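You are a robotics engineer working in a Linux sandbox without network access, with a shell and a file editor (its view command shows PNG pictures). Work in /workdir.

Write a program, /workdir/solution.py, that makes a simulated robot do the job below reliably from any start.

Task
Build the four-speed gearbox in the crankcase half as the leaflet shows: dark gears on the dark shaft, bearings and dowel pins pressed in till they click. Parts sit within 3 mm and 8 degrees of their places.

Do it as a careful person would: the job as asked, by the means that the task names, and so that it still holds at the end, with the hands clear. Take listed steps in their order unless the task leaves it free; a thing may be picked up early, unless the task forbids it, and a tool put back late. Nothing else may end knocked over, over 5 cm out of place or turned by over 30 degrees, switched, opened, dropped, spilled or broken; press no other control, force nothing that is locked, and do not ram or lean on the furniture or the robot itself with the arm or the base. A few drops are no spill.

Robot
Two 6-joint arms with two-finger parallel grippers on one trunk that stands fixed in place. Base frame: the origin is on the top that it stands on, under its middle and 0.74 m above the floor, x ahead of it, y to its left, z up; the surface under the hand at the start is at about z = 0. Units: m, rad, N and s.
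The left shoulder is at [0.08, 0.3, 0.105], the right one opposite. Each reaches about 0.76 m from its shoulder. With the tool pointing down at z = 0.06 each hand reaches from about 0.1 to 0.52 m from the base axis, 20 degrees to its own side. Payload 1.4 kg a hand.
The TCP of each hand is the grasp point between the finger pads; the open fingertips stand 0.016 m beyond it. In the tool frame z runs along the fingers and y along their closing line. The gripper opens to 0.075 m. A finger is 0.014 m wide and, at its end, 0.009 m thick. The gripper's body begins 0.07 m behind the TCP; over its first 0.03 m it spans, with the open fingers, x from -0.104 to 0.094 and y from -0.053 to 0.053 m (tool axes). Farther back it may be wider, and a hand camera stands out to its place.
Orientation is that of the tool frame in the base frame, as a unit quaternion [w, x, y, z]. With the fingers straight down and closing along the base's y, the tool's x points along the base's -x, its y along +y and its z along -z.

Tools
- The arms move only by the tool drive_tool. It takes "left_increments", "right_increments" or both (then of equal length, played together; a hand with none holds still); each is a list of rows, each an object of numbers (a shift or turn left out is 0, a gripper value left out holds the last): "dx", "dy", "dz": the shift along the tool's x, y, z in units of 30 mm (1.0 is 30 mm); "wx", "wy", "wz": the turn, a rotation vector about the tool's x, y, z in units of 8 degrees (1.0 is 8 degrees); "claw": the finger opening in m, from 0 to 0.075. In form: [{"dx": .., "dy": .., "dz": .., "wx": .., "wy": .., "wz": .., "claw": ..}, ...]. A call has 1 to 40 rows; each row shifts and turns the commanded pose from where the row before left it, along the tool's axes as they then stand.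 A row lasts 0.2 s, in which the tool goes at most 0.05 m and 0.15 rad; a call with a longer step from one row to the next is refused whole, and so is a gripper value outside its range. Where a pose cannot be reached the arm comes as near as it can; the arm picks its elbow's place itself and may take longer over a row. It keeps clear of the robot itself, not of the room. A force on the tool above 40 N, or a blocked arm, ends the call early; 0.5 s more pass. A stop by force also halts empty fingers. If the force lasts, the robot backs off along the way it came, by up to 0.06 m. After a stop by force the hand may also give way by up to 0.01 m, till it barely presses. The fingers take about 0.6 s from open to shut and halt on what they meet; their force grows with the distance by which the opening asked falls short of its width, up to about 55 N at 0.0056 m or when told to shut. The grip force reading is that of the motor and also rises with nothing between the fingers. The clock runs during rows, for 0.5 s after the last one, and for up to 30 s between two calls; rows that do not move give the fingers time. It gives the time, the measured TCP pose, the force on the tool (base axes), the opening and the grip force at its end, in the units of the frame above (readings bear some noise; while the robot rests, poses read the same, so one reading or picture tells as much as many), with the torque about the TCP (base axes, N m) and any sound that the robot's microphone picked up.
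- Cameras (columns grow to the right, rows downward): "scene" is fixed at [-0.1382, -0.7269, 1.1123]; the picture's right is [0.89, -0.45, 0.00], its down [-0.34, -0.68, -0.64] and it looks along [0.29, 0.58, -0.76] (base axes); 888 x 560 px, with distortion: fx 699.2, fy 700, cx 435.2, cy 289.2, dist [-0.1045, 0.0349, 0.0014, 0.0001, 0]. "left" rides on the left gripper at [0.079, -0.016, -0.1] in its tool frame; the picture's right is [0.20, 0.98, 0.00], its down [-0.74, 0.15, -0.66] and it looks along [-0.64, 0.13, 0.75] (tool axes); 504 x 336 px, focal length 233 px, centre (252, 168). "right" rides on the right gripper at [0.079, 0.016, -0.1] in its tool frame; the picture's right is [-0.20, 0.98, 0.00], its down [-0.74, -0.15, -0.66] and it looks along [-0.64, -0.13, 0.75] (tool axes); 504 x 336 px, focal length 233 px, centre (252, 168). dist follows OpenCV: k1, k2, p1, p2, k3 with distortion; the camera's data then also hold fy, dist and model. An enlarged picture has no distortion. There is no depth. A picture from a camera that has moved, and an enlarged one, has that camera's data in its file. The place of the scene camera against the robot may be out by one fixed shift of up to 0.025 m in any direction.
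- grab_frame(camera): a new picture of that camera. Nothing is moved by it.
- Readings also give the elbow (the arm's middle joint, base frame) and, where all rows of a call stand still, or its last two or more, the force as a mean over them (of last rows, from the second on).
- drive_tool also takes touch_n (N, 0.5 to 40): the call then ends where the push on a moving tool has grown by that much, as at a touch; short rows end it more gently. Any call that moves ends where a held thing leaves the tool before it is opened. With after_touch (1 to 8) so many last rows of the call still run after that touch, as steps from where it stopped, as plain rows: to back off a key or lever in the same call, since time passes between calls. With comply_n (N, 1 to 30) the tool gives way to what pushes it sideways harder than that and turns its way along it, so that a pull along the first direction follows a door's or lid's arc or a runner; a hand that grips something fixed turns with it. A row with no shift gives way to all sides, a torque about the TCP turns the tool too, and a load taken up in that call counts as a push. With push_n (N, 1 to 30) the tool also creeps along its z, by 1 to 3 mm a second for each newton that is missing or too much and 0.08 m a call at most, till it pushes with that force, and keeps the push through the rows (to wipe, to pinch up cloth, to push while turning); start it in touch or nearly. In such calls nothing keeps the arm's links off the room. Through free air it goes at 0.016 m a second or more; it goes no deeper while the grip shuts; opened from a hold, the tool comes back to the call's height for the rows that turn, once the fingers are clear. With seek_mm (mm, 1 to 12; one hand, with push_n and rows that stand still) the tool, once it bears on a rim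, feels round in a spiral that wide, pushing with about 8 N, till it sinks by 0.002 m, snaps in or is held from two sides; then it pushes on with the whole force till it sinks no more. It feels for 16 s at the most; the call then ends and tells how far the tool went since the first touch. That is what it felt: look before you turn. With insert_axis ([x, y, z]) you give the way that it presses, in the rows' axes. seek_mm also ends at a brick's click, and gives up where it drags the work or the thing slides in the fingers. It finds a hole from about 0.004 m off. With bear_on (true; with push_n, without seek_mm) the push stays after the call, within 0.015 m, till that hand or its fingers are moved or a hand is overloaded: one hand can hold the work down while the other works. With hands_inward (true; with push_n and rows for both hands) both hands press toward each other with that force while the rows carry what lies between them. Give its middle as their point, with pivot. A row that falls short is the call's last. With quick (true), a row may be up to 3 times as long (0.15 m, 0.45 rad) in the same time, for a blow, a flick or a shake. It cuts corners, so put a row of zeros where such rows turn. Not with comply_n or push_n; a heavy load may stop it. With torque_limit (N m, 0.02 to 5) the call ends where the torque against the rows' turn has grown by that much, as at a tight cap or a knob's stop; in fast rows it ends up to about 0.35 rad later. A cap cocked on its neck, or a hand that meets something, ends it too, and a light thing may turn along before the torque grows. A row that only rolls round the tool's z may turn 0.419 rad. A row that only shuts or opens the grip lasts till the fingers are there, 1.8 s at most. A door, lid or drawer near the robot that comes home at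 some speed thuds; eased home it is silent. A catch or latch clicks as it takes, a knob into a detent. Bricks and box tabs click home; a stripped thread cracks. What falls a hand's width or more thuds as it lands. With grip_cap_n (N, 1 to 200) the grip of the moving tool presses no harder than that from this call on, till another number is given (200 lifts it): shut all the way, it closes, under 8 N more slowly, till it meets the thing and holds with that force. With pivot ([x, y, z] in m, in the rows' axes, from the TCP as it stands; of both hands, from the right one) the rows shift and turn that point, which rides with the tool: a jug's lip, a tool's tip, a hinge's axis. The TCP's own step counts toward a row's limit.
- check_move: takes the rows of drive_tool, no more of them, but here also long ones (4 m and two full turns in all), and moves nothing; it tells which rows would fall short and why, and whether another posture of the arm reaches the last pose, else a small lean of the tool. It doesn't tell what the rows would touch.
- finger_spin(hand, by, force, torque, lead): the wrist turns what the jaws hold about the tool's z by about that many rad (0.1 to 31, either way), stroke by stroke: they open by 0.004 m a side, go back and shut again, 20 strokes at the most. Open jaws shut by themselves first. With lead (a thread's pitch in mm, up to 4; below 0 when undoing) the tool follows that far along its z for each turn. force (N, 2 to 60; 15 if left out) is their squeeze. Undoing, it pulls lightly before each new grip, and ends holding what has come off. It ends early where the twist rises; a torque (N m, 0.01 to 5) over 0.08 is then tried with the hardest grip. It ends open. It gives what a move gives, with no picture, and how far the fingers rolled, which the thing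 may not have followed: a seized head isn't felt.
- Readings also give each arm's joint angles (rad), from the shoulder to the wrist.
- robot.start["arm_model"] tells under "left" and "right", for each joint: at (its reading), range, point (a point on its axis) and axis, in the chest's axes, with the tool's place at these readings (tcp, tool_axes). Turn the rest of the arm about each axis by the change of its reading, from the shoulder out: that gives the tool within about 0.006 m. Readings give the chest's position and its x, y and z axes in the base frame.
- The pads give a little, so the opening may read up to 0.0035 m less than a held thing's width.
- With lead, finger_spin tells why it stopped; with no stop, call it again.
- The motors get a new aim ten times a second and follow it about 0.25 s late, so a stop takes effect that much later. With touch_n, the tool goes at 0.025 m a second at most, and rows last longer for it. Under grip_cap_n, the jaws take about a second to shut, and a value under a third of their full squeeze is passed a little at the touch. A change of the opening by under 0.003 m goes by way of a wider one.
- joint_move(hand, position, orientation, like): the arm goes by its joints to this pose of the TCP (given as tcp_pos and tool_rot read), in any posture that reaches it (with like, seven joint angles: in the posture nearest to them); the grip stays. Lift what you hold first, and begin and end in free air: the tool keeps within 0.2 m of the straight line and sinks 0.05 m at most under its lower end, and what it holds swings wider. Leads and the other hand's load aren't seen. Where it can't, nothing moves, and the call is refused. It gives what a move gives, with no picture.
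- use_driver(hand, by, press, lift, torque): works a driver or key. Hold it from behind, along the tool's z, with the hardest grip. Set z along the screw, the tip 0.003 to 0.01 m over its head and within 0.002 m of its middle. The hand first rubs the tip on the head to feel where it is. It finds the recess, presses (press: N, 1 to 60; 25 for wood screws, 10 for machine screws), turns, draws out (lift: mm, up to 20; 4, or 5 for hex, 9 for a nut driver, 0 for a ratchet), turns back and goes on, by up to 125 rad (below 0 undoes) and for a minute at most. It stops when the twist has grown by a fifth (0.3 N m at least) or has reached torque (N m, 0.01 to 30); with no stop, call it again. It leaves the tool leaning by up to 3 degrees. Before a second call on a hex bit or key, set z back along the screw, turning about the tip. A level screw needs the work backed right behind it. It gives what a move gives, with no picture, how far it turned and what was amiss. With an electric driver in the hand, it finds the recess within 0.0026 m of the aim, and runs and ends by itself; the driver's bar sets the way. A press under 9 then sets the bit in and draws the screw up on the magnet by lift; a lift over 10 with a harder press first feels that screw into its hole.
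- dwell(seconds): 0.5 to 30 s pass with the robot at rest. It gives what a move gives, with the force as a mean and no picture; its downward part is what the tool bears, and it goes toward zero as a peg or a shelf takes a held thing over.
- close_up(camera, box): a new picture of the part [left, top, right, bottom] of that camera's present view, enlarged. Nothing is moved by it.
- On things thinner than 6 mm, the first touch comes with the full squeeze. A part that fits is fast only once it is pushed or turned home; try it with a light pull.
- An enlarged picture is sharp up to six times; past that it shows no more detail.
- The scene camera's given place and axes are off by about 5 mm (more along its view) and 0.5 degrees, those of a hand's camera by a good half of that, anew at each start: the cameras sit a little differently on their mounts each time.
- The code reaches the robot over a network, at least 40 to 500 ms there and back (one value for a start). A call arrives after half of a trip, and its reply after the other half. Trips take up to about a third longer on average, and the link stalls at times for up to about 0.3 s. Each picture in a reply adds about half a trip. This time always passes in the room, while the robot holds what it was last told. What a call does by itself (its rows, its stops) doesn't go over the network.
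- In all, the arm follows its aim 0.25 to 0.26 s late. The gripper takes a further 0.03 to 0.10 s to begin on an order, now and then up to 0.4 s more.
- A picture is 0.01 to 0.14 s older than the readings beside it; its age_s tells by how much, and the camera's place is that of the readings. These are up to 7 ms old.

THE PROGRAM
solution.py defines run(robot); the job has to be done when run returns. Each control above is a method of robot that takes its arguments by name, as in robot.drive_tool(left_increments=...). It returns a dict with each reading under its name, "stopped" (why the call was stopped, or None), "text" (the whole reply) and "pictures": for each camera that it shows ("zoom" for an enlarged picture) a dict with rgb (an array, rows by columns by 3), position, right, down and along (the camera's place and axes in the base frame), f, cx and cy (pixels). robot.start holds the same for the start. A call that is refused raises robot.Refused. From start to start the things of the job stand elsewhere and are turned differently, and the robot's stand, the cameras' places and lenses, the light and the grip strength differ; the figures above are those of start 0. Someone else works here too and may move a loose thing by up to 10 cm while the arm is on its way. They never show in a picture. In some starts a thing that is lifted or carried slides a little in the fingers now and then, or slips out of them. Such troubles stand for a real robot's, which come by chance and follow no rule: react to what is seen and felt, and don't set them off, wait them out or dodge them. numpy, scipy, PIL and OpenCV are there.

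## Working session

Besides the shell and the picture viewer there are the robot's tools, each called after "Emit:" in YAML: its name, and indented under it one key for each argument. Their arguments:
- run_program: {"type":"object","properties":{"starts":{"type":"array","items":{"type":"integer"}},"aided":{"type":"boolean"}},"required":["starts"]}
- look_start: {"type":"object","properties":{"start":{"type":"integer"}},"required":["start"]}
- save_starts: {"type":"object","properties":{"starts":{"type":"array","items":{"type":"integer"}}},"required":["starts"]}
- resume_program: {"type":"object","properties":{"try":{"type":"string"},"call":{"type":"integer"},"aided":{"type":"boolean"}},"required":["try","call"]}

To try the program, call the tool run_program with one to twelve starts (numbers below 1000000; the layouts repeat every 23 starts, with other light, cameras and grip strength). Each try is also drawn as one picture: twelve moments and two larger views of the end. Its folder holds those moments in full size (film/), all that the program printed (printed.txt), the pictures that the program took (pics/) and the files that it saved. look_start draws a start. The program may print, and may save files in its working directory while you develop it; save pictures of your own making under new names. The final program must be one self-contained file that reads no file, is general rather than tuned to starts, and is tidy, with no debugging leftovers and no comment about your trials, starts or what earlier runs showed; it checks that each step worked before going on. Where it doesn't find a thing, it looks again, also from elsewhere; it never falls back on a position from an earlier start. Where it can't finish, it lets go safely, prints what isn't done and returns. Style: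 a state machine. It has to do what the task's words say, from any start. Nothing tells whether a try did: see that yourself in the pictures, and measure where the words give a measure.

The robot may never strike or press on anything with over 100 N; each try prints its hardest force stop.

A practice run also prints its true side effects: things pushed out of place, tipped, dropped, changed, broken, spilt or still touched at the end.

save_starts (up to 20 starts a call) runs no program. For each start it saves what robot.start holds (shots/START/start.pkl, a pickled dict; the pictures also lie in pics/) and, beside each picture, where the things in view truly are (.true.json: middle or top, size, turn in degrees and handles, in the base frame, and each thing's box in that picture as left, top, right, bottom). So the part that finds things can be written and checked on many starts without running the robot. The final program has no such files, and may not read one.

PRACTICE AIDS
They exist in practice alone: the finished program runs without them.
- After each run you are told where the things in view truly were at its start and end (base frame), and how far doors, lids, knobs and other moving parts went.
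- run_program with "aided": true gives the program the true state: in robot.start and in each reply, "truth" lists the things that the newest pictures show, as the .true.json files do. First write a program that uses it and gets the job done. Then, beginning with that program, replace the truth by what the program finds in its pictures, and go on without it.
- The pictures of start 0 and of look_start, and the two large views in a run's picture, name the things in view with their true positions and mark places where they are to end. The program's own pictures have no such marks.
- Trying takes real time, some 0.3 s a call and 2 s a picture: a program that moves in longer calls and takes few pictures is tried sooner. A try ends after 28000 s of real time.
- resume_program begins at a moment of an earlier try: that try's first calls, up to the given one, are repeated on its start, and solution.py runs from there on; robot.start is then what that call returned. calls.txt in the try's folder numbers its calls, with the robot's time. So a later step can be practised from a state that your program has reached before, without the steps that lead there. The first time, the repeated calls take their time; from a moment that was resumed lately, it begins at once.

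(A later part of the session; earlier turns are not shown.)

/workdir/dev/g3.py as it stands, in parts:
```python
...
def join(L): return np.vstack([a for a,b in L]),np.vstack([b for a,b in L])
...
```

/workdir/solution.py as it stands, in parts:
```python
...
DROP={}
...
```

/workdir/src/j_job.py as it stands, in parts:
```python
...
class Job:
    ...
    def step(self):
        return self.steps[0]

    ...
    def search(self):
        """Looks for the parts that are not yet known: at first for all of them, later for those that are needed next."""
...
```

Emit:
run_program:
  starts: [0,1,2,3,4,5,6,7,8,9,10,11]
  aided: true

```text
start 0: the program ran to its end; ended at 1799 s after 514 calls; force stops 0; side effects: none; picture: runs/015_start0/film.png
truly, at the start (base frame, m): dark main shaft middle [0.454, -0.117, 0.054], turned -103.0 degrees; bright counter shaft middle [0.442, -0.17, 0.054], turned -103.0 degrees; shift drum middle [0.491, 0.189, 0.041], turned 25.0 degrees; kick starter shaft middle [0.128, -0.043, 0.055], turned -97.0 degrees; white-ringed bright gear middle [0.428, 0.307, 0.008], turned 132.0 degrees; red-ringed bright gear middle [0.2, 0.047, 0.008], turned -175.0 degrees; red-ringed dark gear middle [0.488, 0.405, 0.008], turned -76.0 degrees; yellow-ringed bright gear middle [0.221, 0.172, 0.008], turned -97.0 degrees; yellow-ringed dark gear middle [0.314, 0.418, 0.008], turned 12.0 degrees; blue-ringed bright gear middle [0.218, 0.43, 0.008], turned -145.0 degrees; blue-ringed dark gear middle [0.232, 0.308, 0.008], turned -35.0 degrees; spacer ring middle [0.245, -0.255, 0.005], turned 31.0 degrees; bronze bush middle [0.127, -0.142, 0.007], turned 177.0 degrees; spacer ring middle [0.175, -0.056, 0.005],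 turned 90.0 degrees; bronze bush middle [0.198, -0.154, 0.007], turned -169.0 degrees; shaft bearing middle [0.252, -0.108, 0.005], turned -18.0 degrees
truly, at the end (base frame, m): dark main shaft middle [0.36, 0.142, 0.074], turned -91.0 degrees; bright counter shaft middle [0.36, 0.102, 0.074], turned -179.0 degrees; shift drum middle [0.491, 0.189, 0.041], turned 25.0 degrees; white-ringed bright gear middle [0.466, 0.262, 0.008], turned 174.0 degrees; red-ringed dark gear middle [0.488, 0.405, 0.008], turned -76.0 degrees; yellow-ringed bright gear middle [0.221, 0.172, 0.008], turned -97.0 degrees; yellow-ringed dark gear middle [0.314, 0.418, 0.008], turned 12.0 degrees; blue-ringed bright gear middle [0.218, 0.43, 0.008], turned -145.0 degrees; blue-ringed dark gear middle [0.232, 0.308, 0.008], turned -35.0 degrees; spacer ring middle [0.245, -0.255, 0.005], turned 31.0 degrees; spacer ring middle [0.175, -0.056, 0.005], turned 90.0 degrees; bronze bush middle [0.198, -0.154, 0.007], turned -169.0 degrees; shaft bearing middle [0.36, 0.142, 0.031], turned -30.0 degrees; shaft bearing middle [0.36, 0.102, 0.031], turned -133.0 degrees; dowel pin middle [0.567, -0.254, 0.011], turned 79.0 degrees; cush bush middle [0.26, 0.61, 0.012], turned -90.0 degrees
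left 15 t 1798.8 real 4474

start 1: the program ran to its end; ended at 1499 s after 731 calls; force stops 0; side effects: none; picture: runs/015_start1/film.png
truly, at the start (base frame, m): dark main shaft middle [0.485, -0.074, 0.054], turned -112.0 degrees; bright counter shaft middle [0.465, -0.126, 0.054], turned -112.0 degrees; shift drum middle [0.226, 0.084, 0.041], turned -86.0 degrees; kick starter shaft middle [0.138, -0.091, 0.055], turned -135.0 degrees; white-ringed bright gear middle [0.395, 0.299, 0.008], turned -147.0 degrees; red-ringed bright gear middle [0.498, 0.478, 0.008], turned 92.0 degrees; red-ringed dark gear middle [0.251, 0.311, 0.008], turned 134.0 degrees; yellow-ringed bright gear middle [0.181, 0.154, 0.008], turned -161.0 degrees; yellow-ringed dark gear middle [0.264, -0.1, 0.008], turned 136.0 degrees; blue-ringed bright gear middle [0.5, 0.199, 0.008], turned 113.0 degrees; blue-ringed dark gear middle [0.3, 0.437, 0.008], turned -5.0 degrees; spacer ring middle [0.327, -0.067, 0.005], turned -90.0 degrees; bronze bush middle [0.224, -0.182, 0.007], turned -63.0 degrees; bronze bush middle [0.152, -0.012, 0.007], turned -109.0 degrees; shaft bearing middle [0.148, -0.187, 0.005], turned 75.0 degrees; dowel pin middle [0.386, -0.341, 0.011], turned 147.0 degrees
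truly, at the end (base frame, m): dark main shaft middle [0.36, 0.142, 0.074], turned -101.0 degrees; bright counter shaft middle [0.36, 0.101, 0.074], turned -64.0 degrees; shift drum middle [0.408, 0.13, 0.067], turned -26.0 degrees; kick starter shaft middle [0.36, 0.055, 0.081], turned -147.0 degrees; white-ringed bright gear middle [0.36, 0.101, 0.043], turned 165.0 degrees; red-ringed bright gear middle [0.36, 0.102, 0.058], turned -4.0 degrees; red-ringed dark gear middle [0.36, 0.142, 0.058], turned -155.0 degrees; yellow-ringed bright gear middle [0.36, 0.101, 0.073], turned 92.0 degrees; yellow-ringed dark gear middle [0.36, 0.142, 0.073], turned 136.0 degrees; blue-ringed bright gear middle [0.36, 0.101, 0.088], turned 30.0 degrees; blue-ringed dark gear middle [0.36, 0.142, 0.088], turned -114.0 degrees; spacer ring middle [0.36, 0.142, 0.1], turned -114.0 degrees; bronze bush middle [0.36, 0.142, 0.112], turned -63.0 degrees; spacer ring middle [0.36, 0.101, 0.1], turned -61.0 degrees; bronze bush middle [0.36, 0.101, 0.112], turned -131.0 degrees; dowel pin middle [0.41, 0.034, 0.052], turned -123.0 degrees
left 0 t 1498.9 real 3035

start 2: the program ran to its end; ended at 6228 s after 734 calls; force stops 0; side effects: none; picture: runs/015_start2/film.png
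truly, at the start (base frame, m): dark main shaft middle [0.444, -0.455, 0.054], turned -88.0 degrees; bright counter shaft middle [0.446, -0.51, 0.054], turned -88.0 degrees; shift drum middle [0.219, -0.521, 0.041], turned 49.0 degrees; kick starter shaft middle [0.385, -0.704, 0.055], turned 8.0 degrees; white-ringed bright gear middle [0.167, -0.051, 0.008], turned -150.0 degrees; red-ringed bright gear middle [0.298, 0.084, 0.008], turned 122.0 degrees; red-ringed dark gear middle [0.389, -0.103, 0.008], turned 167.0 degrees; yellow-ringed bright gear middle [0.458, -0.095, 0.008], turned -120.0 degrees; yellow-ringed dark gear middle [0.326, -0.073, 0.008], turned -33.0 degrees; blue-ringed bright gear middle [0.222, -0.275, 0.008], turned 25.0 degrees; blue-ringed dark gear middle [0.213, -0.151, 0.008], turned 86.0 degrees; spacer ring middle [0.266, -0.34, 0.005], turned 173.0 degrees; bronze bush middle [0.234, -0.425, 0.007], turned -176.0 degrees; spacer ring middle [0.535, -0.679, 0.005], turned -105.0 degrees; bronze bush middle [0.126, -0.424, 0.007], turned 70.0 degrees; shaft bearing middle [0.246, -0.211, 0.005], turned 117.0 degrees
truly, at the end (base frame, m): dark main shaft middle [0.383, -0.278, 0.041], turned -140.0 degrees; bright counter shaft middle [0.446, -0.51, 0.054], turned -88.0 degrees; shift drum middle [0.219, -0.521, 0.041], turned 49.0 degrees; kick starter shaft middle [0.385, -0.704, 0.055], turned 8.0 degrees; white-ringed bright gear middle [0.167, -0.051, 0.008], turned -150.0 degrees; red-ringed bright gear middle [0.298, 0.084, 0.008], turned 122.0 degrees; red-ringed dark gear middle [0.389, -0.103, 0.008], turned 167.0 degrees; yellow-ringed bright gear middle [0.458, -0.095, 0.008], turned -120.0 degrees; yellow-ringed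 dark gear middle [0.326, -0.073, 0.008], turned -33.0 degrees; blue-ringed bright gear middle [0.222, -0.275, 0.008], turned 25.0 degrees; blue-ringed dark gear middle [0.213, -0.151, 0.008], turned 86.0 degrees; spacer ring middle [0.266, -0.34, 0.005], turned 173.0 degrees; bronze bush middle [0.234, -0.425, 0.007], turned -176.0 degrees; spacer ring middle [0.535, -0.679, 0.005], turned -105.0 degrees; bronze bush middle [0.126, -0.424, 0.007], turned 70.0 degrees; shaft bearing middle [0.36, -0.298, 0.031], turned 130.0 degrees
left 17 t 6227.9 real 17707

start 3: the program ran to its end; ended at 1299 s after 650 calls; force stops 0; side effects: none; picture: runs/015_start3/film.png
truly, at the start (base frame, m): dark main shaft middle [0.447, -0.456, 0.054], turned -91.0 degrees; bright counter shaft middle [0.446, -0.511, 0.054], turned -91.0 degrees; shift drum middle [0.532, -0.582, 0.041], turned -163.0 degrees; kick starter shaft middle [0.421, -0.714, 0.055], turned -151.0 degrees; white-ringed bright gear middle [0.34, -0.053, 0.008], turned 3.0 degrees; red-ringed bright gear middle [0.311, 0.073, 0.008], turned 146.0 degrees; red-ringed dark gear middle [0.508, -0.198, 0.008], turned -34.0 degrees; yellow-ringed bright gear middle [0.434, 0.004, 0.008], turned 169.0 degrees; yellow-ringed dark gear middle [0.257, -0.274, 0.008], turned -81.0 degrees; blue-ringed bright gear middle [0.124, -0.103, 0.008], turned 108.0 degrees; blue-ringed dark gear middle [0.482, -0.122, 0.008], turned -46.0 degrees; spacer ring middle [0.165, -0.442, 0.005], turned -140.0 degrees; bronze bush middle [0.212, -0.622, 0.007], turned -41.0 degrees; spacer ring middle [0.225, -0.351, 0.005], turned 143.0 degrees; bronze bush middle [0.304, -0.667, 0.007], turned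 -136.0 degrees; shaft bearing middle [0.281, -0.143, 0.005], turned -40.0 degrees
truly, at the end (base frame, m): dark main shaft middle [0.36, -0.257, 0.074], turned -115.0 degrees; bright counter shaft middle [0.36, -0.297, 0.074], turned -128.0 degrees; shift drum middle [0.408, -0.27, 0.067], turned -91.0 degrees; kick starter shaft middle [0.36, -0.345, 0.081], turned -91.0 degrees; white-ringed bright gear middle [0.36, -0.298, 0.043], turned 28.0 degrees; red-ringed bright gear middle [0.36, -0.298, 0.058], turned 170.0 degrees; red-ringed dark gear middle [0.36, -0.257, 0.058], turned 15.0 degrees; yellow-ringed bright gear middle [0.36, -0.297, 0.073], turned 50.0 degrees; yellow-ringed dark gear middle [0.36, -0.258, 0.073], turned -141.0 degrees; blue-ringed bright gear middle [0.36, -0.297, 0.088], turned -11.0 degrees; blue-ringed dark gear middle [0.36, -0.257, 0.088], turned 26.0 degrees; spacer ring middle [0.36, -0.257, 0.1], turned 28.0 degrees; bronze bush middle [0.36, -0.257, 0.112], turned 78.0 degrees; spacer ring middle [0.36, -0.297, 0.1], turned 155.0 degrees; bronze bush middle [0.36, -0.297, 0.112], turned -4.0 degrees; shaft bearing middle [0.36, -0.258, 0.031], turned 164.0 degrees
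left 0 t 1298.9 real 2579

start 4: the program ran to its end; ended at 1559 s after 737 calls; force stops 0; side effects: none; picture: runs/015_start4/film.png
truly, at the start (base frame, m): dark main shaft middle [0.476, -0.053, 0.054], turned -89.0 degrees; bright counter shaft middle [0.477, -0.108, 0.054], turned -89.0 degrees; shift drum middle [0.119, -0.101, 0.041], turned -146.0 degrees; kick starter shaft middle [0.581, -0.193, 0.055], turned -110.0 degrees; white-ringed bright gear middle [0.409, 0.305, 0.008], turned -2.0 degrees; red-ringed bright gear middle [0.217, 0.245, 0.008], turned -157.0 degrees; red-ringed dark gear middle [0.329, 0.335, 0.008], turned 62.0 degrees; yellow-ringed bright gear middle [0.236, 0.368, 0.008], turned 105.0 degrees; yellow-ringed dark gear middle [0.292, -0.043, 0.008], turned 16.0 degrees; blue-ringed bright gear middle [0.411, 0.454, 0.008], turned -55.0 degrees; blue-ringed dark gear middle [0.409, 0.382, 0.008], turned 68.0 degrees; spacer ring middle [0.203, 0.022, 0.005], turned -148.0 degrees; bronze bush middle [0.376, -0.137, 0.007], turned 28.0 degrees; spacer ring middle [0.21, -0.195, 0.005], turned 159.0 degrees; bronze bush middle [0.663, -0.238, 0.007], turned -107.0 degrees; shaft bearing middle [0.224, 0.153, 0.005], turned 92.0 degrees
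truly, at the end (base frame, m): dark main shaft middle [0.36, 0.142, 0.074], turned -101.0 degrees; bright counter shaft middle [0.36, 0.102, 0.074], turned -58.0 degrees; shift drum middle [0.408, 0.13, 0.067], turned -134.0 degrees; kick starter shaft middle [0.36, 0.055, 0.081], turned -51.0 degrees; white-ringed bright gear middle [0.36, 0.102, 0.043], turned -2.0 degrees; red-ringed bright gear middle [0.36, 0.102, 0.058], turned 71.0 degrees; red-ringed dark gear middle [0.36, 0.142, 0.058], turned -34.0 degrees; yellow-ringed bright gear middle [0.36, 0.102, 0.073], turned -28.0 degrees; yellow-ringed dark gear middle [0.36, 0.142, 0.073], turned 16.0 degrees; blue-ringed bright gear middle [0.36, 0.102, 0.088], turned -163.0 degrees; blue-ringed dark gear middle [0.36, 0.142, 0.088], turned -74.0 degrees; spacer ring middle [0.36, 0.142, 0.1], turned -172.0 degrees; bronze bush middle [0.36, 0.142, 0.112], turned -19.0 degrees; spacer ring middle [0.36, 0.102, 0.1], turned 171.0 degrees; bronze bush middle [0.36, 0.102, 0.112], turned -46.0 degrees; shaft bearing middle [0.36, 0.142, 0.031], turned 104.0 degrees
left 0 t 1558.6 real 2880

start 5: the program ran to its end; ended at 922 s after 456 calls; force stops 0; side effects: none; picture: runs/015_start5/film.png
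truly, at the start (base frame, m): dark main shaft middle [0.462, -0.058, 0.054], turned -90.0 degrees; bright counter shaft middle [0.462, -0.113, 0.054], turned -90.0 degrees; shift drum middle [0.553, -0.156, 0.041], turned -18.0 degrees; kick starter shaft middle [0.253, -0.145, 0.055], turned -15.0 degrees; white-ringed bright gear middle [0.125, 0.083, 0.008], turned 61.0 degrees; red-ringed bright gear middle [0.357, 0.317, 0.008], turned 164.0 degrees; red-ringed dark gear middle [0.425, 0.276, 0.008], turned -65.0 degrees; yellow-ringed bright gear middle [0.464, 0.359, 0.008], turned -138.0 degrees; yellow-ringed dark gear middle [0.286, 0.433, 0.008], turned -50.0 degrees; blue-ringed bright gear middle [0.224, 0.12, 0.008], turned 33.0 degrees; spacer ring middle [0.498, -0.294, 0.005], turned 58.0 degrees; bronze bush middle [0.256, -0.004, 0.007], turned -62.0 degrees; spacer ring middle [0.313, -0.052, 0.005], turned 97.0 degrees; bronze bush middle [0.2, -0.181, 0.007], turned 77.0 degrees; shaft bearing middle [0.172, -0.254, 0.005], turned -63.0 degrees; dowel pin middle [0.35, -0.177, 0.011], turned 165.0 degrees
truly, at the end (base frame, m): dark main shaft middle [0.36, 0.142, 0.074], turned -81.0 degrees; bright counter shaft middle [0.36, 0.102, 0.074], turned -43.0 degrees; shift drum middle [0.553, -0.156, 0.041], turned -18.0 degrees; kick starter shaft middle [0.36, 0.055, 0.081], turned 21.0 degrees; white-ringed bright gear middle [0.36, 0.102, 0.043], turned 73.0 degrees; red-ringed bright gear middle [0.36, 0.102, 0.058], turned 80.0 degrees; red-ringed dark gear middle [0.36, 0.142, 0.058], turned -149.0 degrees; yellow-ringed bright gear middle [0.36, 0.102, 0.073], turned 114.0 degrees; yellow-ringed dark gear middle [0.36, 0.142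, 0.073], turned -170.0 degrees; blue-ringed bright gear middle [0.224, 0.12, 0.008], turned 33.0 degrees; bronze bush middle [0.256, -0.004, 0.007], turned -62.0 degrees; spacer ring middle [0.313, -0.052, 0.005], turned 97.0 degrees; bronze bush middle [0.2, -0.181, 0.007], turned 77.0 degrees; dowel pin middle [0.35, -0.177, 0.011], turned 165.0 degrees; shaft bearing middle [0.36, 0.142, 0.031], turned 33.0 degrees; dowel pin middle [0.3, -0.242, 0.011], turned 161.0 degrees
left 9 t 922.2 real 2302

start 6: the program ran to its end; ended at 1404 s after 347 calls; force stops 0; side effects: none; picture: runs/015_start6/film.png
truly, at the start (base frame, m): dark main shaft middle [0.44, -0.457, 0.054], turned -87.0 degrees; bright counter shaft middle [0.443, -0.512, 0.054], turned -87.0 degrees; shift drum middle [0.218, -0.504, 0.041], turned -122.0 degrees; kick starter shaft middle [0.498, -0.393, 0.055], turned -1.0 degrees; white-ringed bright gear middle [0.27, 0.008, 0.008], turned -116.0 degrees; red-ringed bright gear middle [0.178, -0.188, 0.008], turned 48.0 degrees; red-ringed dark gear middle [0.488, 0.045, 0.008], turned 6.0 degrees; yellow-ringed bright gear middle [0.412, -0.107, 0.008], turned -120.0 degrees; yellow-ringed dark gear middle [0.253, -0.192, 0.008], turned -33.0 degrees; blue-ringed bright gear middle [0.47, -0.02, 0.008], turned -164.0 degrees; blue-ringed dark gear middle [0.215, -0.085, 0.008], turned 112.0 degrees; spacer ring middle [0.208, -0.67, 0.005], turned -19.0 degrees; bronze bush middle [0.172, -0.566, 0.007], turned -86.0 degrees; spacer ring middle [0.274, -0.727, 0.005], turned 121.0 degrees; bronze bush middle [0.302, -0.629, 0.007], turned 113.0 degrees; shaft bearing middle [0.252, -0.396, 0.005], turned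 76.0 degrees
truly, at the end (base frame, m): dark main shaft middle [0.36, -0.258, 0.074], turned -87.0 degrees; bright counter shaft middle [0.36, -0.298, 0.074], turned -123.0 degrees; shift drum middle [0.218, -0.504, 0.041], turned -122.0 degrees; kick starter shaft middle [0.498, -0.393, 0.055], turned -1.0 degrees; white-ringed bright gear middle [0.449, -0.234, 0.048], turned 100.0 degrees; red-ringed bright gear middle [0.178, -0.188, 0.008], turned 48.0 degrees; red-ringed dark gear middle [0.488, 0.045, 0.008], turned 6.0 degrees; yellow-ringed bright gear middle [0.412, -0.107, 0.008], turned -120.0 degrees; yellow-ringed dark gear middle [0.253, -0.192, 0.008], turned -33.0 degrees; blue-ringed bright gear middle [0.47, -0.02, 0.008], turned -164.0 degrees; blue-ringed dark gear middle [0.215, -0.085, 0.008], turned 112.0 degrees; spacer ring middle [0.208, -0.67, 0.005], turned -19.0 degrees; bronze bush middle [0.172, -0.566, 0.007], turned -86.0 degrees; spacer ring middle [0.274, -0.727, 0.005], turned 121.0 degrees; bronze bush middle [0.302, -0.629, 0.007], turned 113.0 degrees; shaft bearing middle [0.36, -0.298, 0.031], turned 87.0 degrees
left 15 t 1403.7 real 4027

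start 7: the program ran to its end; ended at 1268 s after 606 calls; force stops 0; side effects: none; picture: runs/015_start7/film.png
truly, at the start (base frame, m): dark main shaft middle [0.462, -0.458, 0.054], turned -90.0 degrees; bright counter shaft middle [0.462, -0.513, 0.054], turned -90.0 degrees; shift drum middle [0.472, -0.379, 0.041], turned -15.0 degrees; kick starter shaft middle [0.139, -0.613, 0.055], turned -47.0 degrees; white-ringed bright gear middle [0.27, 0.042, 0.008], turned 114.0 degrees; red-ringed bright gear middle [0.206, -0.048, 0.008], turned -9.0 degrees; red-ringed dark gear middle [0.361, 0.006, 0.008], turned 85.0 degrees; yellow-ringed bright gear middle [0.496, -0.188, 0.008], turned 117.0 degrees; yellow-ringed dark gear middle [0.5, -0.301, 0.008], turned 127.0 degrees; blue-ringed bright gear middle [0.573, -0.014, 0.008], turned 35.0 degrees; blue-ringed dark gear middle [0.354, -0.084, 0.008], turned -117.0 degrees; spacer ring middle [0.363, -0.513, 0.005], turned -11.0 degrees; bronze bush middle [0.239, -0.44, 0.007], turned -45.0 degrees; spacer ring middle [0.551, -0.636, 0.005], turned -71.0 degrees; bronze bush middle [0.23, -0.57, 0.007], turned -5.0 degrees; shaft bearing middle [0.228, -0.148, 0.005], turned 15.0 degrees
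truly, at the end (base frame, m): dark main shaft middle [0.36, -0.258, 0.074], turned -114.0 degrees; bright counter shaft middle [0.36, -0.299, 0.074], turned -127.0 degrees; shift drum middle [0.408, -0.27, 0.067], turned 33.0 degrees; kick starter shaft middle [0.36, -0.345, 0.081], turned 49.0 degrees; white-ringed bright gear middle [0.36, -0.298, 0.043], turned 6.0 degrees; red-ringed bright gear middle [0.36, -0.299, 0.058], turned 2.0 degrees; red-ringed dark gear middle [0.36, -0.258, 0.058], turned 96.0 degrees; yellow-ringed bright gear middle [0.36, -0.299, 0.073], turned 45.0 degrees; yellow-ringed dark gear middle [0.36, -0.257, 0.073], turned -161.0 degrees; blue-ringed bright gear middle [0.36, -0.299, 0.088], turned -49.0 degrees; blue-ringed dark gear middle [0.36, -0.258, 0.088], turned -93.0 degrees; spacer ring middle [0.36, -0.258, 0.1], turned 48.0 degrees; bronze bush middle [0.36, -0.299, 0.112], turned 62.0 degrees; spacer ring middle [0.36, -0.299, 0.1], turned -107.0 degrees; bronze bush middle [0.36, -0.257, 0.112], turned 115.0 degrees; shaft bearing middle [0.36, -0.258, 0.031], turned -104.0 degrees
left 0 t 1268.1 real 2487

start 8: the program ran to its end; ended at 1757 s after 823 calls; force stops 0; side effects: none; picture: runs/015_start8/film.png
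truly, at the start (base frame, m): dark main shaft middle [0.469, -0.449, 0.054], turned -92.0 degrees; bright counter shaft middle [0.467, -0.504, 0.054], turned -92.0 degrees; shift drum middle [0.323, -0.708, 0.041], turned 63.0 degrees; kick starter shaft middle [0.165, -0.553, 0.055], turned -16.0 degrees; white-ringed bright gear middle [0.448, -0.057, 0.008], turned 139.0 degrees; red-ringed bright gear middle [0.277, -0.072, 0.008], turned 170.0 degrees; red-ringed dark gear middle [0.488, -0.142, 0.008], turned 145.0 degrees; yellow-ringed bright gear middle [0.269, -0.172, 0.008], turned -23.0 degrees; yellow-ringed dark gear middle [0.498, -0.274, 0.008], turned 107.0 degrees; blue-ringed bright gear middle [0.368, 0.108, 0.008], turned -57.0 degrees; blue-ringed dark gear middle [0.125, -0.122, 0.008], turned 121.0 degrees; spacer ring middle [0.488, -0.383, 0.005], turned -9.0 degrees; bronze bush middle [0.246, -0.48, 0.007], turned 108.0 degrees; spacer ring middle [0.314, -0.529, 0.005], turned -65.0 degrees; bronze bush middle [0.272, -0.583, 0.007], turned 98.0 degrees; shaft bearing middle [0.241, -0.672, 0.005], turned 31.0 degrees
truly, at the end (base frame, m): dark main shaft middle [0.36, -0.257, 0.074], turned -92.0 degrees; bright counter shaft middle [0.36, -0.299, 0.074], turned -116.0 degrees; shift drum middle [0.408, -0.27, 0.067], turned 99.0 degrees; kick starter shaft middle [0.36, -0.345, 0.081], turned 68.0 degrees; white-ringed bright gear middle [0.36, -0.298, 0.043], turned 42.0 degrees; red-ringed bright gear middle [0.36, -0.299, 0.058], turned -154.0 degrees; red-ringed dark gear middle [0.36, -0.257, 0.058], turned 145.0 degrees; yellow-ringed bright gear middle [0.36, -0.299, 0.073], turned 133.0 degrees; yellow-ringed dark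 gear middle [0.36, -0.257, 0.073], turned -169.0 degrees; blue-ringed bright gear middle [0.36, -0.3, 0.088], turned 159.0 degrees; blue-ringed dark gear middle [0.36, -0.257, 0.088], turned 169.0 degrees; spacer ring middle [0.36, -0.3, 0.1], turned 63.0 degrees; bronze bush middle [0.36, -0.3, 0.112], turned -121.0 degrees; spacer ring middle [0.36, -0.257, 0.1], turned 31.0 degrees; bronze bush middle [0.36, -0.257, 0.112], turned -142.0 degrees; shaft bearing middle [0.36, -0.258, 0.031], turned 64.0 degrees
left 1 t 1757.3 real 4227

start 9: the program ran to its end; ended at 2608 s after 593 calls; force stops 0; side effects: none; picture: runs/015_start9/film.png
truly, at the start (base frame, m): dark main shaft middle [0.441, -0.055, 0.054], turned -89.0 degrees; bright counter shaft middle [0.442, -0.11, 0.054], turned -89.0 degrees; shift drum middle [0.186, -0.139, 0.041], turned 171.0 degrees; kick starter shaft middle [0.537, -0.2, 0.055], turned -41.0 degrees; white-ringed bright gear middle [0.306, 0.292, 0.008], turned 63.0 degrees; red-ringed bright gear middle [0.501, 0.145, 0.008], turned 89.0 degrees; red-ringed dark gear middle [0.147, 0.339, 0.008], turned 73.0 degrees; yellow-ringed bright gear middle [0.104, 0.153, 0.008], turned -10.0 degrees; yellow-ringed dark gear middle [0.242, 0.062, 0.008], turned -59.0 degrees; blue-ringed bright gear middle [0.407, 0.431, 0.008], turned 70.0 degrees; blue-ringed dark gear middle [0.274, 0.408, 0.008], turned 112.0 degrees; spacer ring middle [0.476, 0.023, 0.005], turned -74.0 degrees; bronze bush middle [0.237, -0.09, 0.007], turned 84.0 degrees; bronze bush middle [0.224, -0.297, 0.007], turned 84.0 degrees; shaft bearing middle [0.196, 0.243, 0.005], turned 113.0 degrees; dowel pin middle [0.347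, -0.218, 0.011], turned -13.0 degrees
truly, at the end (base frame, m): dark main shaft middle [0.36, 0.142, 0.074], turned -89.0 degrees; bright counter shaft middle [0.36, 0.102, 0.074], turned -53.0 degrees; kick starter shaft middle [0.36, 0.055, 0.081], turned 7.0 degrees; white-ringed bright gear middle [0.36, 0.102, 0.043], turned 15.0 degrees; red-ringed bright gear middle [0.501, 0.145, 0.008], turned 89.0 degrees; red-ringed dark gear middle [0.147, 0.339, 0.008], turned 73.0 degrees; yellow-ringed bright gear middle [0.104, 0.153, 0.008], turned -10.0 degrees; blue-ringed bright gear middle [0.407, 0.431, 0.008], turned 70.0 degrees; blue-ringed dark gear middle [0.274, 0.408, 0.008], turned 112.0 degrees; spacer ring middle [0.476, 0.023, 0.005], turned -74.0 degrees; spacer ring middle [0.345, -0.16, 0.005], turned -64.0 degrees; bronze bush middle [0.224, -0.297, 0.007], turned 84.0 degrees; dowel pin middle [0.347, -0.218, 0.011], turned -13.0 degrees; shaft bearing middle [0.36, 0.142, 0.031], turned -159.0 degrees; dowel pin middle [0.516, 0.091, 0.011], turned 132.0 degrees; cush bush middle [0.26, 0.61, 0.012], turned -90.0 degrees
left 13 t 2607.8 real 6062

start 10: the program ran to its end; ended at 1356 s after 654 calls; force stops 0; side effects: none; picture: runs/015_start10/film.png
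truly, at the start (base frame, m): dark main shaft middle [0.465, -0.47, 0.054], turned -90.0 degrees; bright counter shaft middle [0.465, -0.525, 0.054], turned -90.0 degrees; shift drum middle [0.291, -0.457, 0.041], turned -150.0 degrees; kick starter shaft middle [0.494, -0.388, 0.055], turned -145.0 degrees; white-ringed bright gear middle [0.353, -0.04, 0.008], turned -95.0 degrees; red-ringed bright gear middle [0.586, 0.092, 0.008], turned -93.0 degrees; red-ringed dark gear middle [0.413, -0.141, 0.008], turned -75.0 degrees; yellow-ringed bright gear middle [0.189, -0.145, 0.008], turned 38.0 degrees; yellow-ringed dark gear middle [0.179, -0.073, 0.008], turned -6.0 degrees; blue-ringed bright gear middle [0.511, 0.005, 0.008], turned 65.0 degrees; blue-ringed dark gear middle [0.48, 0.077, 0.008], turned -7.0 degrees; spacer ring middle [0.17, -0.429, 0.005], turned 60.0 degrees; bronze bush middle [0.279, -0.547, 0.007], turned -163.0 degrees; spacer ring middle [0.25, -0.4, 0.005], turned -176.0 degrees; bronze bush middle [0.614, -0.594, 0.007], turned 106.0 degrees; shaft bearing middle [0.243, -0.349, 0.005], turned 51.0 degrees
truly, at the end (base frame, m): dark main shaft middle [0.36, -0.258, 0.074], turned -90.0 degrees; bright counter shaft middle [0.36, -0.298, 0.074], turned -126.0 degrees; shift drum middle [0.408, -0.27, 0.067], turned -102.0 degrees; kick starter shaft middle [0.36, -0.345, 0.081], turned -109.0 degrees; white-ringed bright gear middle [0.36, -0.298, 0.043], turned 168.0 degrees; red-ringed bright gear middle [0.36, -0.299, 0.058], turned -129.0 degrees; red-ringed dark gear middle [0.36, -0.258, 0.058], turned -87.0 degrees; yellow-ringed bright gear middle [0.36, -0.299, 0.073], turned -82.0 degrees; yellow-ringed dark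 gear middle [0.36, -0.258, 0.073], turned 18.0 degrees; blue-ringed bright gear middle [0.36, -0.299, 0.088], turned -55.0 degrees; blue-ringed dark gear middle [0.36, -0.258, 0.088], turned 29.0 degrees; spacer ring middle [0.36, -0.257, 0.1], turned -143.0 degrees; bronze bush middle [0.36, -0.257, 0.112], turned -43.0 degrees; spacer ring middle [0.36, -0.299, 0.1], turned -115.0 degrees; bronze bush middle [0.36, -0.299, 0.112], turned -133.0 degrees; shaft bearing middle [0.36, -0.258, 0.031], turned 63.0 degrees
left 0 t 1355.8 real 2648

start 11: the program ran to its end; ended at 2435 s after 698 calls; force stops 0; side effects: none; picture: runs/015_start11/film.png
truly, at the start (base frame, m): dark main shaft middle [0.468, -0.546, 0.054], turned -87.0 degrees; bright counter shaft middle [0.471, -0.601, 0.054], turned -87.0 degrees; shift drum middle [0.446, -0.79, 0.041], turned -90.0 degrees; kick starter shaft middle [0.289, -0.75, 0.055], turned -115.0 degrees; white-ringed bright gear middle [0.361, -0.011, 0.008], turned -104.0 degrees; red-ringed bright gear middle [0.502, -0.333, 0.008], turned 76.0 degrees; red-ringed dark gear middle [0.322, -0.194, 0.008], turned -136.0 degrees; yellow-ringed bright gear middle [0.489, -0.147, 0.008], turned -12.0 degrees; yellow-ringed dark gear middle [0.137, -0.177, 0.008], turned -63.0 degrees; blue-ringed bright gear middle [0.279, -0.118, 0.008], turned 69.0 degrees; blue-ringed dark gear middle [0.216, -0.272, 0.008], turned 99.0 degrees; spacer ring middle [0.165, -0.646, 0.005], turned 74.0 degrees; bronze bush middle [0.36, -0.645, 0.007], turned -31.0 degrees; spacer ring middle [0.283, -0.821, 0.005], turned -97.0 degrees; bronze bush middle [0.361, -0.57, 0.007], turned -39.0 degrees; shaft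 bearing middle [0.178, -0.397, 0.005], turned 153.0 degrees
truly, at the end (base frame, m): dark main shaft middle [0.36, -0.358, 0.074], turned -99.0 degrees; shift drum middle [0.446, -0.79, 0.041], turned -90.0 degrees; blue-ringed dark gear middle [0.36, -0.358, 0.088], turned 135.0 degrees; bronze bush middle [0.36, -0.358, 0.112], turned -49.0 degrees; shaft bearing middle [0.36, -0.358, 0.031], turned 59.0 degrees; dowel pin middle [0.282, -0.697, 0.011], turned -162.0 degrees; distance tube middle [0.26, 0.245, 0.022], turned -90.0 degrees; bright drive sprocket middle [0.32, 0.585, 0.017], turned -90.0 degrees; sprocket board middle [0.32, 0.585, 0.007], turned -90.0 degrees; wheel bearing middle [0.34, 0.245, 0.006], turned -90.0 degrees; cush bush middle [0.26, 0.175, 0.012], turned -90.0 degrees
left 3 t 2434.5 real 6110
```

```bash
cd /workdir; cat > dev/sm.py <<'EOF'
import sys,re
for run in sys.argv[1:]:
    print('==',run);step=''
    for l in open(f'/workdir/runs/{run}/log.txt'):
        if ' CHOOSE ' in l: step=l.split('CHOOSE')[1].strip()
        if re.search(r'EXC|TEST DROP|Not done|REFUSED|STRAIGHTEN|RESEAT|askew|  lost |pop|REACH',l):
            if 'Not done' in l and not re.match(r'\s*\d',l): continue
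            print(step[:26].ljust(26),re.sub(r"\['\w+:\d+.*",lambda m:' '.join(x.split(':')[0].strip(" '[") for x in m.group(0).split(',')[:4]),l.rstrip())[:190])
EOF
python3 dev/sm.py 015_start1 015_start3 015_start4 015_start7 015_start10 015_start8 015_start5 015_start9 015_start11
```

```text
== 015_start1
('bearing', 'counter')      113  406.3   EXC Interrupted('something holds the hand back') approach travel follow follow
                            710 1455.6   askew bronze bush [-2.6 -1.2  0. ]
                            710 1455.6 STRAIGHTEN
                            730 1488.8   askew bronze bush [ 0.4 -0.9  0. ]
== 015_start3
                            630 1253.8   askew bronze bush [-0.1  2.1  0. ]
                            630 1253.8 STRAIGHTEN
                            648 1284.6   askew bronze bush [0.1 1.6 0. ]
== 015_start4
                            736 1545.4   askew shift drum [0.3 1.1 0. ]
== 015_start7
('dowel pin', 'far pin')    568 1197.2   EXC Unseen('the part between the fingers') grasp
                            604 1253.8   askew bronze bush [-0.9 -1.   0. ]
== 015_start10
('red bright gear', 'count  235  559.0   EXC Interrupted('no way there') approach travel route
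('dowel pin', 'far pin')    593 1231.7   EXC Interrupted('something holds the hand back') approach travel follow follow
('dowel pin', 'far pin')    610 1268.3   EXC Interrupted('something holds the hand back') set_down travel follow follow
                            653 1344.8   askew shift drum [0.5 0.4 0. ]
== 015_start8
('shift drum', 'drum')      575 1013.1   EXC Interrupted('the shaft sticks') insert
('dowel pin', 'far pin')    643 1109.1   lost dowel pin []
('dowel pin', 'far pin')    649 1133.0   EXC Interrupted('something holds the hand back') grasp line line follow
('dowel pin', 'far pin')    695 1287.3   lost dowel pin []
('dowel pin', 'far pin')    709 1334.9   EXC Interrupted('something holds the hand back') grasp line line follow
('dowel pin', 'far pin')    759 1502.9   lost dowel pin []
('dowel pin', 'far pin')    808 1707.7   lost dowel pin []
('dowel pin', 'far pin')    818 1748.2   EXC Unseen('the part between the fingers') grasp
('dowel pin', 'far pin')    823 1757.3 Not done: dowel pin (far pin) is not in place.
== 015_start5
('blue dark gear', 'main')  427  805.5   EXC Interrupted('something holds the hand back') approach travel follow follow
('blue dark gear', 'main')  433  832.7   EXC Interrupted('something holds the hand back') approach travel follow follow
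('blue dark gear', 'main')  439  858.9   EXC Interrupted('something holds the hand back') approach travel follow follow
('blue dark gear', 'main')  445  885.8   EXC Interrupted('something holds the hand back') approach travel follow follow
('blue dark gear', 'main')  451  911.5   EXC Interrupted('something holds the hand back') approach travel follow follow
('blue dark gear', 'main')  456  922.2 Not done: blue dark gear (main) is not in place.
== 015_start9
('bearing', 'main')         156  644.5   EXC Unseen('the part between the fingers') grasp
('red dark gear', 'main')   376  971.5   EXC Interrupted('something holds the hand back') approach travel follow follow
('red dark gear', 'main')   382  988.0   EXC Interrupted('something holds the hand back') approach travel follow follow
('red dark gear', 'main')   388 1003.9   EXC Interrupted('something holds the hand back') approach travel follow follow
('red dark gear', 'main')   395 1018.9   EXC Interrupted('something holds the hand back') approach travel follow follow
('red dark gear', 'main')   464 1411.7   lost red dark gear ['[147. 339.   8.] tilt 0']
('red dark gear', 'main')   524 1914.2   lost red dark gear ['[147. 339.   8.] tilt 0']
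('red dark gear', 'main')   555 2257.3   lost red dark gear ['[147. 339.   8.] tilt 0']
('red dark gear', 'main')   564 2322.5   lost red dark gear ['[147. 339.   8.] tilt 0']
('red dark gear', 'main')   592 2552.9   lost red dark gear ['[147. 339.   8.] tilt 0']
('red dark gear', 'main')   593 2607.8 Not done: red dark gear (main) is not in place.
== 015_start11
('bearing', 'counter')      105  318.2   EXC Interrupted('stopped in row 12 (right hand): the held thing left the tool; the commanded pose is now the measured one') carry travel follow follow
('bearing', 'counter')      111  326.2   lost bearing ['[ 186. -403.    5.] tilt 0']
('bronze bush', 'main')     548 1079.5   EXC Interrupted('the part has slipped out') grasp rise follow follow
('bronze bush', 'main')     555 1088.0   lost bronze bush ['[ 360. -644.    7.] tilt 0', '[ 361. -570.    7.] tilt 0']
('shift drum', 'drum')      612 1184.3   lost shift drum ['[ 446. -790.   41.] tilt 0']
('shift drum', 'drum')      696 2399.2   lost shift drum ['[ 446. -790.   41.] tilt 0']
('shift drum', 'drum')      698 2434.5 Not done: shift drum (drum) is not in place.
```

```bash
cd /workdir && F='grep -v rival\|TEXT'; awk '$1>=420 && $1<=440' runs/015_start5/log.txt | $F | cut -c1-260; echo; awk '$1>=370 && $1<=404' runs/015_start9/log.txt | $F | cut -c1-240 | head -40; echo;  awk '$1>=600 && $1<=625' runs/015_start11/log.txt | $F | cut -c1-240; grep "shift drum \[" runs/015_start11/log.txt | head -3 | cut -c1-400
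```

```text
 422  781.6 CHECK 
 423  781.6   fit Case q0.85 n352 d [-0.8  0.2 -0.9] [-0.1  0.1 -0. ] at [351.6  98.9  -0.9] z [0.1 0.1]
 424  781.6   fit yellow bright gear q0.77 n202 d [-0.3 -0.2  1.6] [-0.5 -0.2 -0.4] at [352.1  98.5  66.6] z [0.2 0.5]
 424  781.6    truth [360. 102.  73.] tilt 0 z [65. 80.]
 424  781.6 CHOOSE ('blue dark gear', 'main')
 424  781.6   plan left relay [180.  -75.3   0. ] True cost 24.8 tilt -34.0 spin 72.0 from [103.6 378.4] 
 424  781.6 APPROACH 
 427  805.5   EXC Interrupted('something holds the hand back') ['approach:2116', 'travel:1807', 'follow:2588', 'follow:955', 'check_free:966']
 427  805.5 RECOVER 
 431  808.6 CHOOSE ('blue dark gear', 'main')
 431  808.6   plan left  cost inf tilt -40.0 spin -180.0 from [103.6 378.4] 
 431  808.6 CHOOSE ('blue dark gear', 'main')
 431  808.6   plan left relay [180.  -75.3   0. ] True cost 24.8 tilt -34.0 spin 72.0 from [103.6 378.4] 
 431  808.6 APPROACH 
 433  832.7   EXC Interrupted('something holds the hand back') ['approach:2116', 'travel:1807', 'follow:2588', 'follow:955', 'check_free:966']
 433  832.7 RECOVER 
 437  836.2 CHOOSE ('blue dark gear', 'main')
 437  836.2   plan left  cost inf tilt -40.0 spin -180.0 from [103.6 378.4] 
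 437  836.2 CHOOSE ('blue dark gear', 'main')
 437  836.2   plan left relay [180.  -75.3   0. ] True cost 24.8 tilt -34.0 spin 72.0 from [103.6 378.4] 
 437  836.2 APPROACH 
 439  858.9   EXC Interrupted('something holds the hand back') ['approach:2116', 'travel:1807', 'follow:2588', 'follow:955', 'check_free:966']
 439  858.9 RECOVER 

 371  952.5 CHECK 
 372  952.5   fit Case q0.87 n374 d [ 0.3 -1.1 -0.8] [-0.3  0.1 -0.1] at [377.2 105.6  -0.8] z [0.1 0.3]
 373  952.5   fit kick shaft q0.84 n224 d [ 0.3  0.7 -0.5] [ 0.3  0.5 16.5] at [377.1  60.4  25.5] z [0.5 0.4]
 373  952.5   fit kick shaft q0.83 n224 d [0.  0.3 0.3] [-0.2 -0.5  0. ] at [376.8  60.   26.3] z [0.4 0.3]
 373  952.5   fit kick shaft q0.83 n224 d [0.  0.3 0.3] [-0.5 -1.3  0. ] at [376.8  60.   26.3] z [0.3 0.3]
 373  952.5   fit kick shaft q0.83 n224 d [0.  0.3 0.3] [ 1.3 -1.6  0. ] at [376.8  60.   26.3] z [0.3 0.3]
 373  952.5    truth [360.  55.  81.] tilt 0 z [ 26. 135.]
 373  952.5 CHOOSE ('red dark gear', 'main')
 374  968.8   plan left  cost 11.5 tilt -16.0 spin 72.0 from [163.5 346. ] 
 374  968.8 APPROACH 
 376  971.5   EXC Interrupted('something holds the hand back') ['approach:2116', 'travel:1807', 'follow:2588', 'follow:955', 'check_free:966']
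 376  971.5 RECOVER 
 380  974.9 CHOOSE ('red dark gear', 'main')
 380  974.9   plan left  cost 15.4 tilt -28.0 spin 48.0 from [163.5 346. ] 
 380  974.9 APPROACH 
 382  988.0   EXC Interrupted('something holds the hand back') ['approach:2116', 'travel:1807', 'follow:2588', 'follow:955', 'check_free:966']
 382  988.0 RECOVER 
 386  991.3 CHOOSE ('red dark gear', 'main')
 386  991.3   plan left  cost 16.9 tilt -28.0 spin 96.0 from [163.5 346. ] 
 386  991.3 APPROACH 
 388 1003.9   EXC Interrupted('something holds the hand back') ['approach:2116', 'travel:1807', 'follow:2588', 'follow:955', 'check_free:966']
 388 1003.9 RECOVER 
 392 1007.2 CHOOSE ('red dark gear', 'main')
 392 1007.2   plan left relay [180.   60.7   0. ] True cost 19.3 tilt -34.0 spin -12.0 from [163.5 346. ] 
 392 1007.2 APPROACH 
 395 1018.9   EXC Interrupted('something holds the hand back') ['approach:2116', 'travel:1807', 'follow:2588', 'follow:955', 'check_free:966']
 395 1018.9 RECOVER 
 399 1022.4 CHOOSE ('red dark gear', 'main')
 399 1022.4   plan left relay [180.   -3.3   0. ] True cost 25.4 tilt -28.0 spin 12.0 from [163.5 346. ] 
 399 1022.4 APPROACH 
 402 1038.8   fit red dark gear q0.50 n228 d [-1.3 -3.3  2.7] [-0.1  0.1 17.9] at [162.2 342.7   2.7] z [0.1 0.1]
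 402 1038.8    truth [147. 339.   8.] tilt 0 z [ 0. 15.]
 402 1038.8 SEARCH 

 600 1161.7   fit bronze bush q0.71 n108 d [-0.  -0.1 -0.1] [-0.1  0.1 -1.7] at [ 351.  -387.9  146. ] z [-0.2 -0.1]
 600 1161.7   fit counter shaft q0.47 n67 d [ 0.   0.  -0.2] [ 0.1  0.  -0.6] at [ 351.5 -384.8   25.8] z [-0.2 -1.1]
 600 1161.7   fit counter shaft q0.56 n68 d [ 0.   0.  -0.2] [ 1.   0.6 -1.7] at [ 351.5 -384.8   25.8] z [-0.2 -1.1]
 600 1161.7   fit counter shaft q0.12 n69 d [ 0. -0.  0.] [0.6 0.4 6.5] at [ 351.5 -384.8   26. ] z [ 2.4 -0.7]
 601 1165.3   hold [ 1.7  0.  20.6] [-14.    0.3] w 22.6 short 0.0 spin -84.3
 601 1165.3 ALIGN 
 601 1165.3   centre True 0 [ 0.3 -0.5] h 0.3
 602 1165.3   fit Case q0.84 n279 d [ 0.2 -0.  -0.1] [-0.2 -0.2  0. ] at [ 351.7 -384.8   -0.1] z [-0.2  0.2]
 602 1165.3   centre True 0 [ 0.3 -0.1] h 0.4
 602 1165.3 ENTER 
 603 1168.5   lower [ 0.2 -0.4 -7.8] aim -7.0 F [-1.3  0.5 -1.3]
 603 1168.5   height 9.2
 603 1168.5 INSERT 
 604 1170.1   contact line miss [0.3 0.4 0. ] F [ 1.9 -0.1  1.7]
 605 1171.2   contact line miss [ 0.2 -1.3  2.5] F [ 1.6 -1.1  2. ]
 605 1171.2   height 0.5
 605 1171.2 RELEASE 
 608 1175.8 CHECK 
 609 1175.8   fit Case q0.86 n270 d [-0.  -0.1 -0.7] [-0.2 -0.2  0.1] at [ 351.5 -384.9   -0.7] z [-0.2  0.2]
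 610 1175.8   fit bronze bush q0.79 n126 d [ 0.1 -0.7  1. ] [0.1 0.5 0.9] at [ 351.6 -385.5  106. ] z [ 0.1 -0.5]
 610 1175.8    truth [ 360. -399.  112.] tilt 0 z [105. 119.]
 610 1175.8 CHOOSE ('shift drum', 'drum')
 610 1175.8   plan left  cost inf tilt -40.0 spin -180.0 from [ 436.9 -777.9] 
 610 1175.8 CHOOSE ('shift drum', 'drum')
 610 1175.8 SEARCH 
 612 1184.3   detect 612 1 32s shift drum [ 438. -780.] 108
 612 1184.3   lost shift drum ['[ 446. -790.   41.] tilt 0']
 612 1184.3   case [ 351.5 -384.8    0. ] card [ 538.5 -369.7    0. ] missing []
 612 1184.3    shift drum [ 438. -780.] 108; dowel pin [ 188. -336.] 36; dowel pin [ 275. -689.] 30
 612 1184.3 CHOOSE ('shift drum', 'drum')
 612 1184.3   plan left  cost inf tilt -40.0 spin -180.0 from [ 438.  -779.6] 
 612 1184.3 CHOOSE ('shift drum', 'drum')
 612 1184.3 SEARCH 
 614 1200.6   detect 614 1 36s shift drum [ 439. -782.] 100
 616 1216.0   detect 616 1 38s shift drum [ 438. -779.] 125
 618 1232.1   detect 618 1 23s shift drum [ 436. -778.] 104
 621 1250.9   detect 621 1 78s 
 622 1250.9   detect 622 1 188s 
 623 1250.9   detect 623 1 65s 
 624 1250.9   detect 624 1 18s shift drum [ 437. -778.] 125
 625 1250.9   detect 625 1 222s 
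  13   10.9   detect 12 15 133s shift drum [ 437. -778.] 121; bronze bush [ 351. -632.] 118; main shaft [ 459. -533.] 116; counter shaft [ 462. -588.] 113; bronze bush [ 352. -556.] 64
  59  237.8    bearing [ 170. -382.] 202; bearing [ 228. -546.] 193; main shaft [ 459. -533.] 121; counter shaft [ 462. -588.] 113; kick shaft [ 280. -736.] 136; white bright gear [355.   3.] 216; red bright gear [ 494. -320.] 273; red dark gear [ 314. -180.] 125; yellow bright gear [ 483. -134.] 219; yellow dark gear [ 130. -162.] 182; blue bright gear [ 272. -104.] 237; blue dark gear [ 208. -25
 111  326.2    bearing [ 178. -389.] 147; main shaft [ 459. -533.] 121; counter shaft [ 462. -588.] 113; kick shaft [ 280. -736.] 136; white bright gear [355.   3.] 216; red bright gear [ 494. -320.] 273; red dark gear [ 314. -180.] 125; yellow bright gear [ 483. -134.] 219; yellow dark gear [ 130. -162.] 182; blue bright gear [ 272. -104.] 237; blue dark gear [ 208. -257.] 171; spacer ring [ 156.
```

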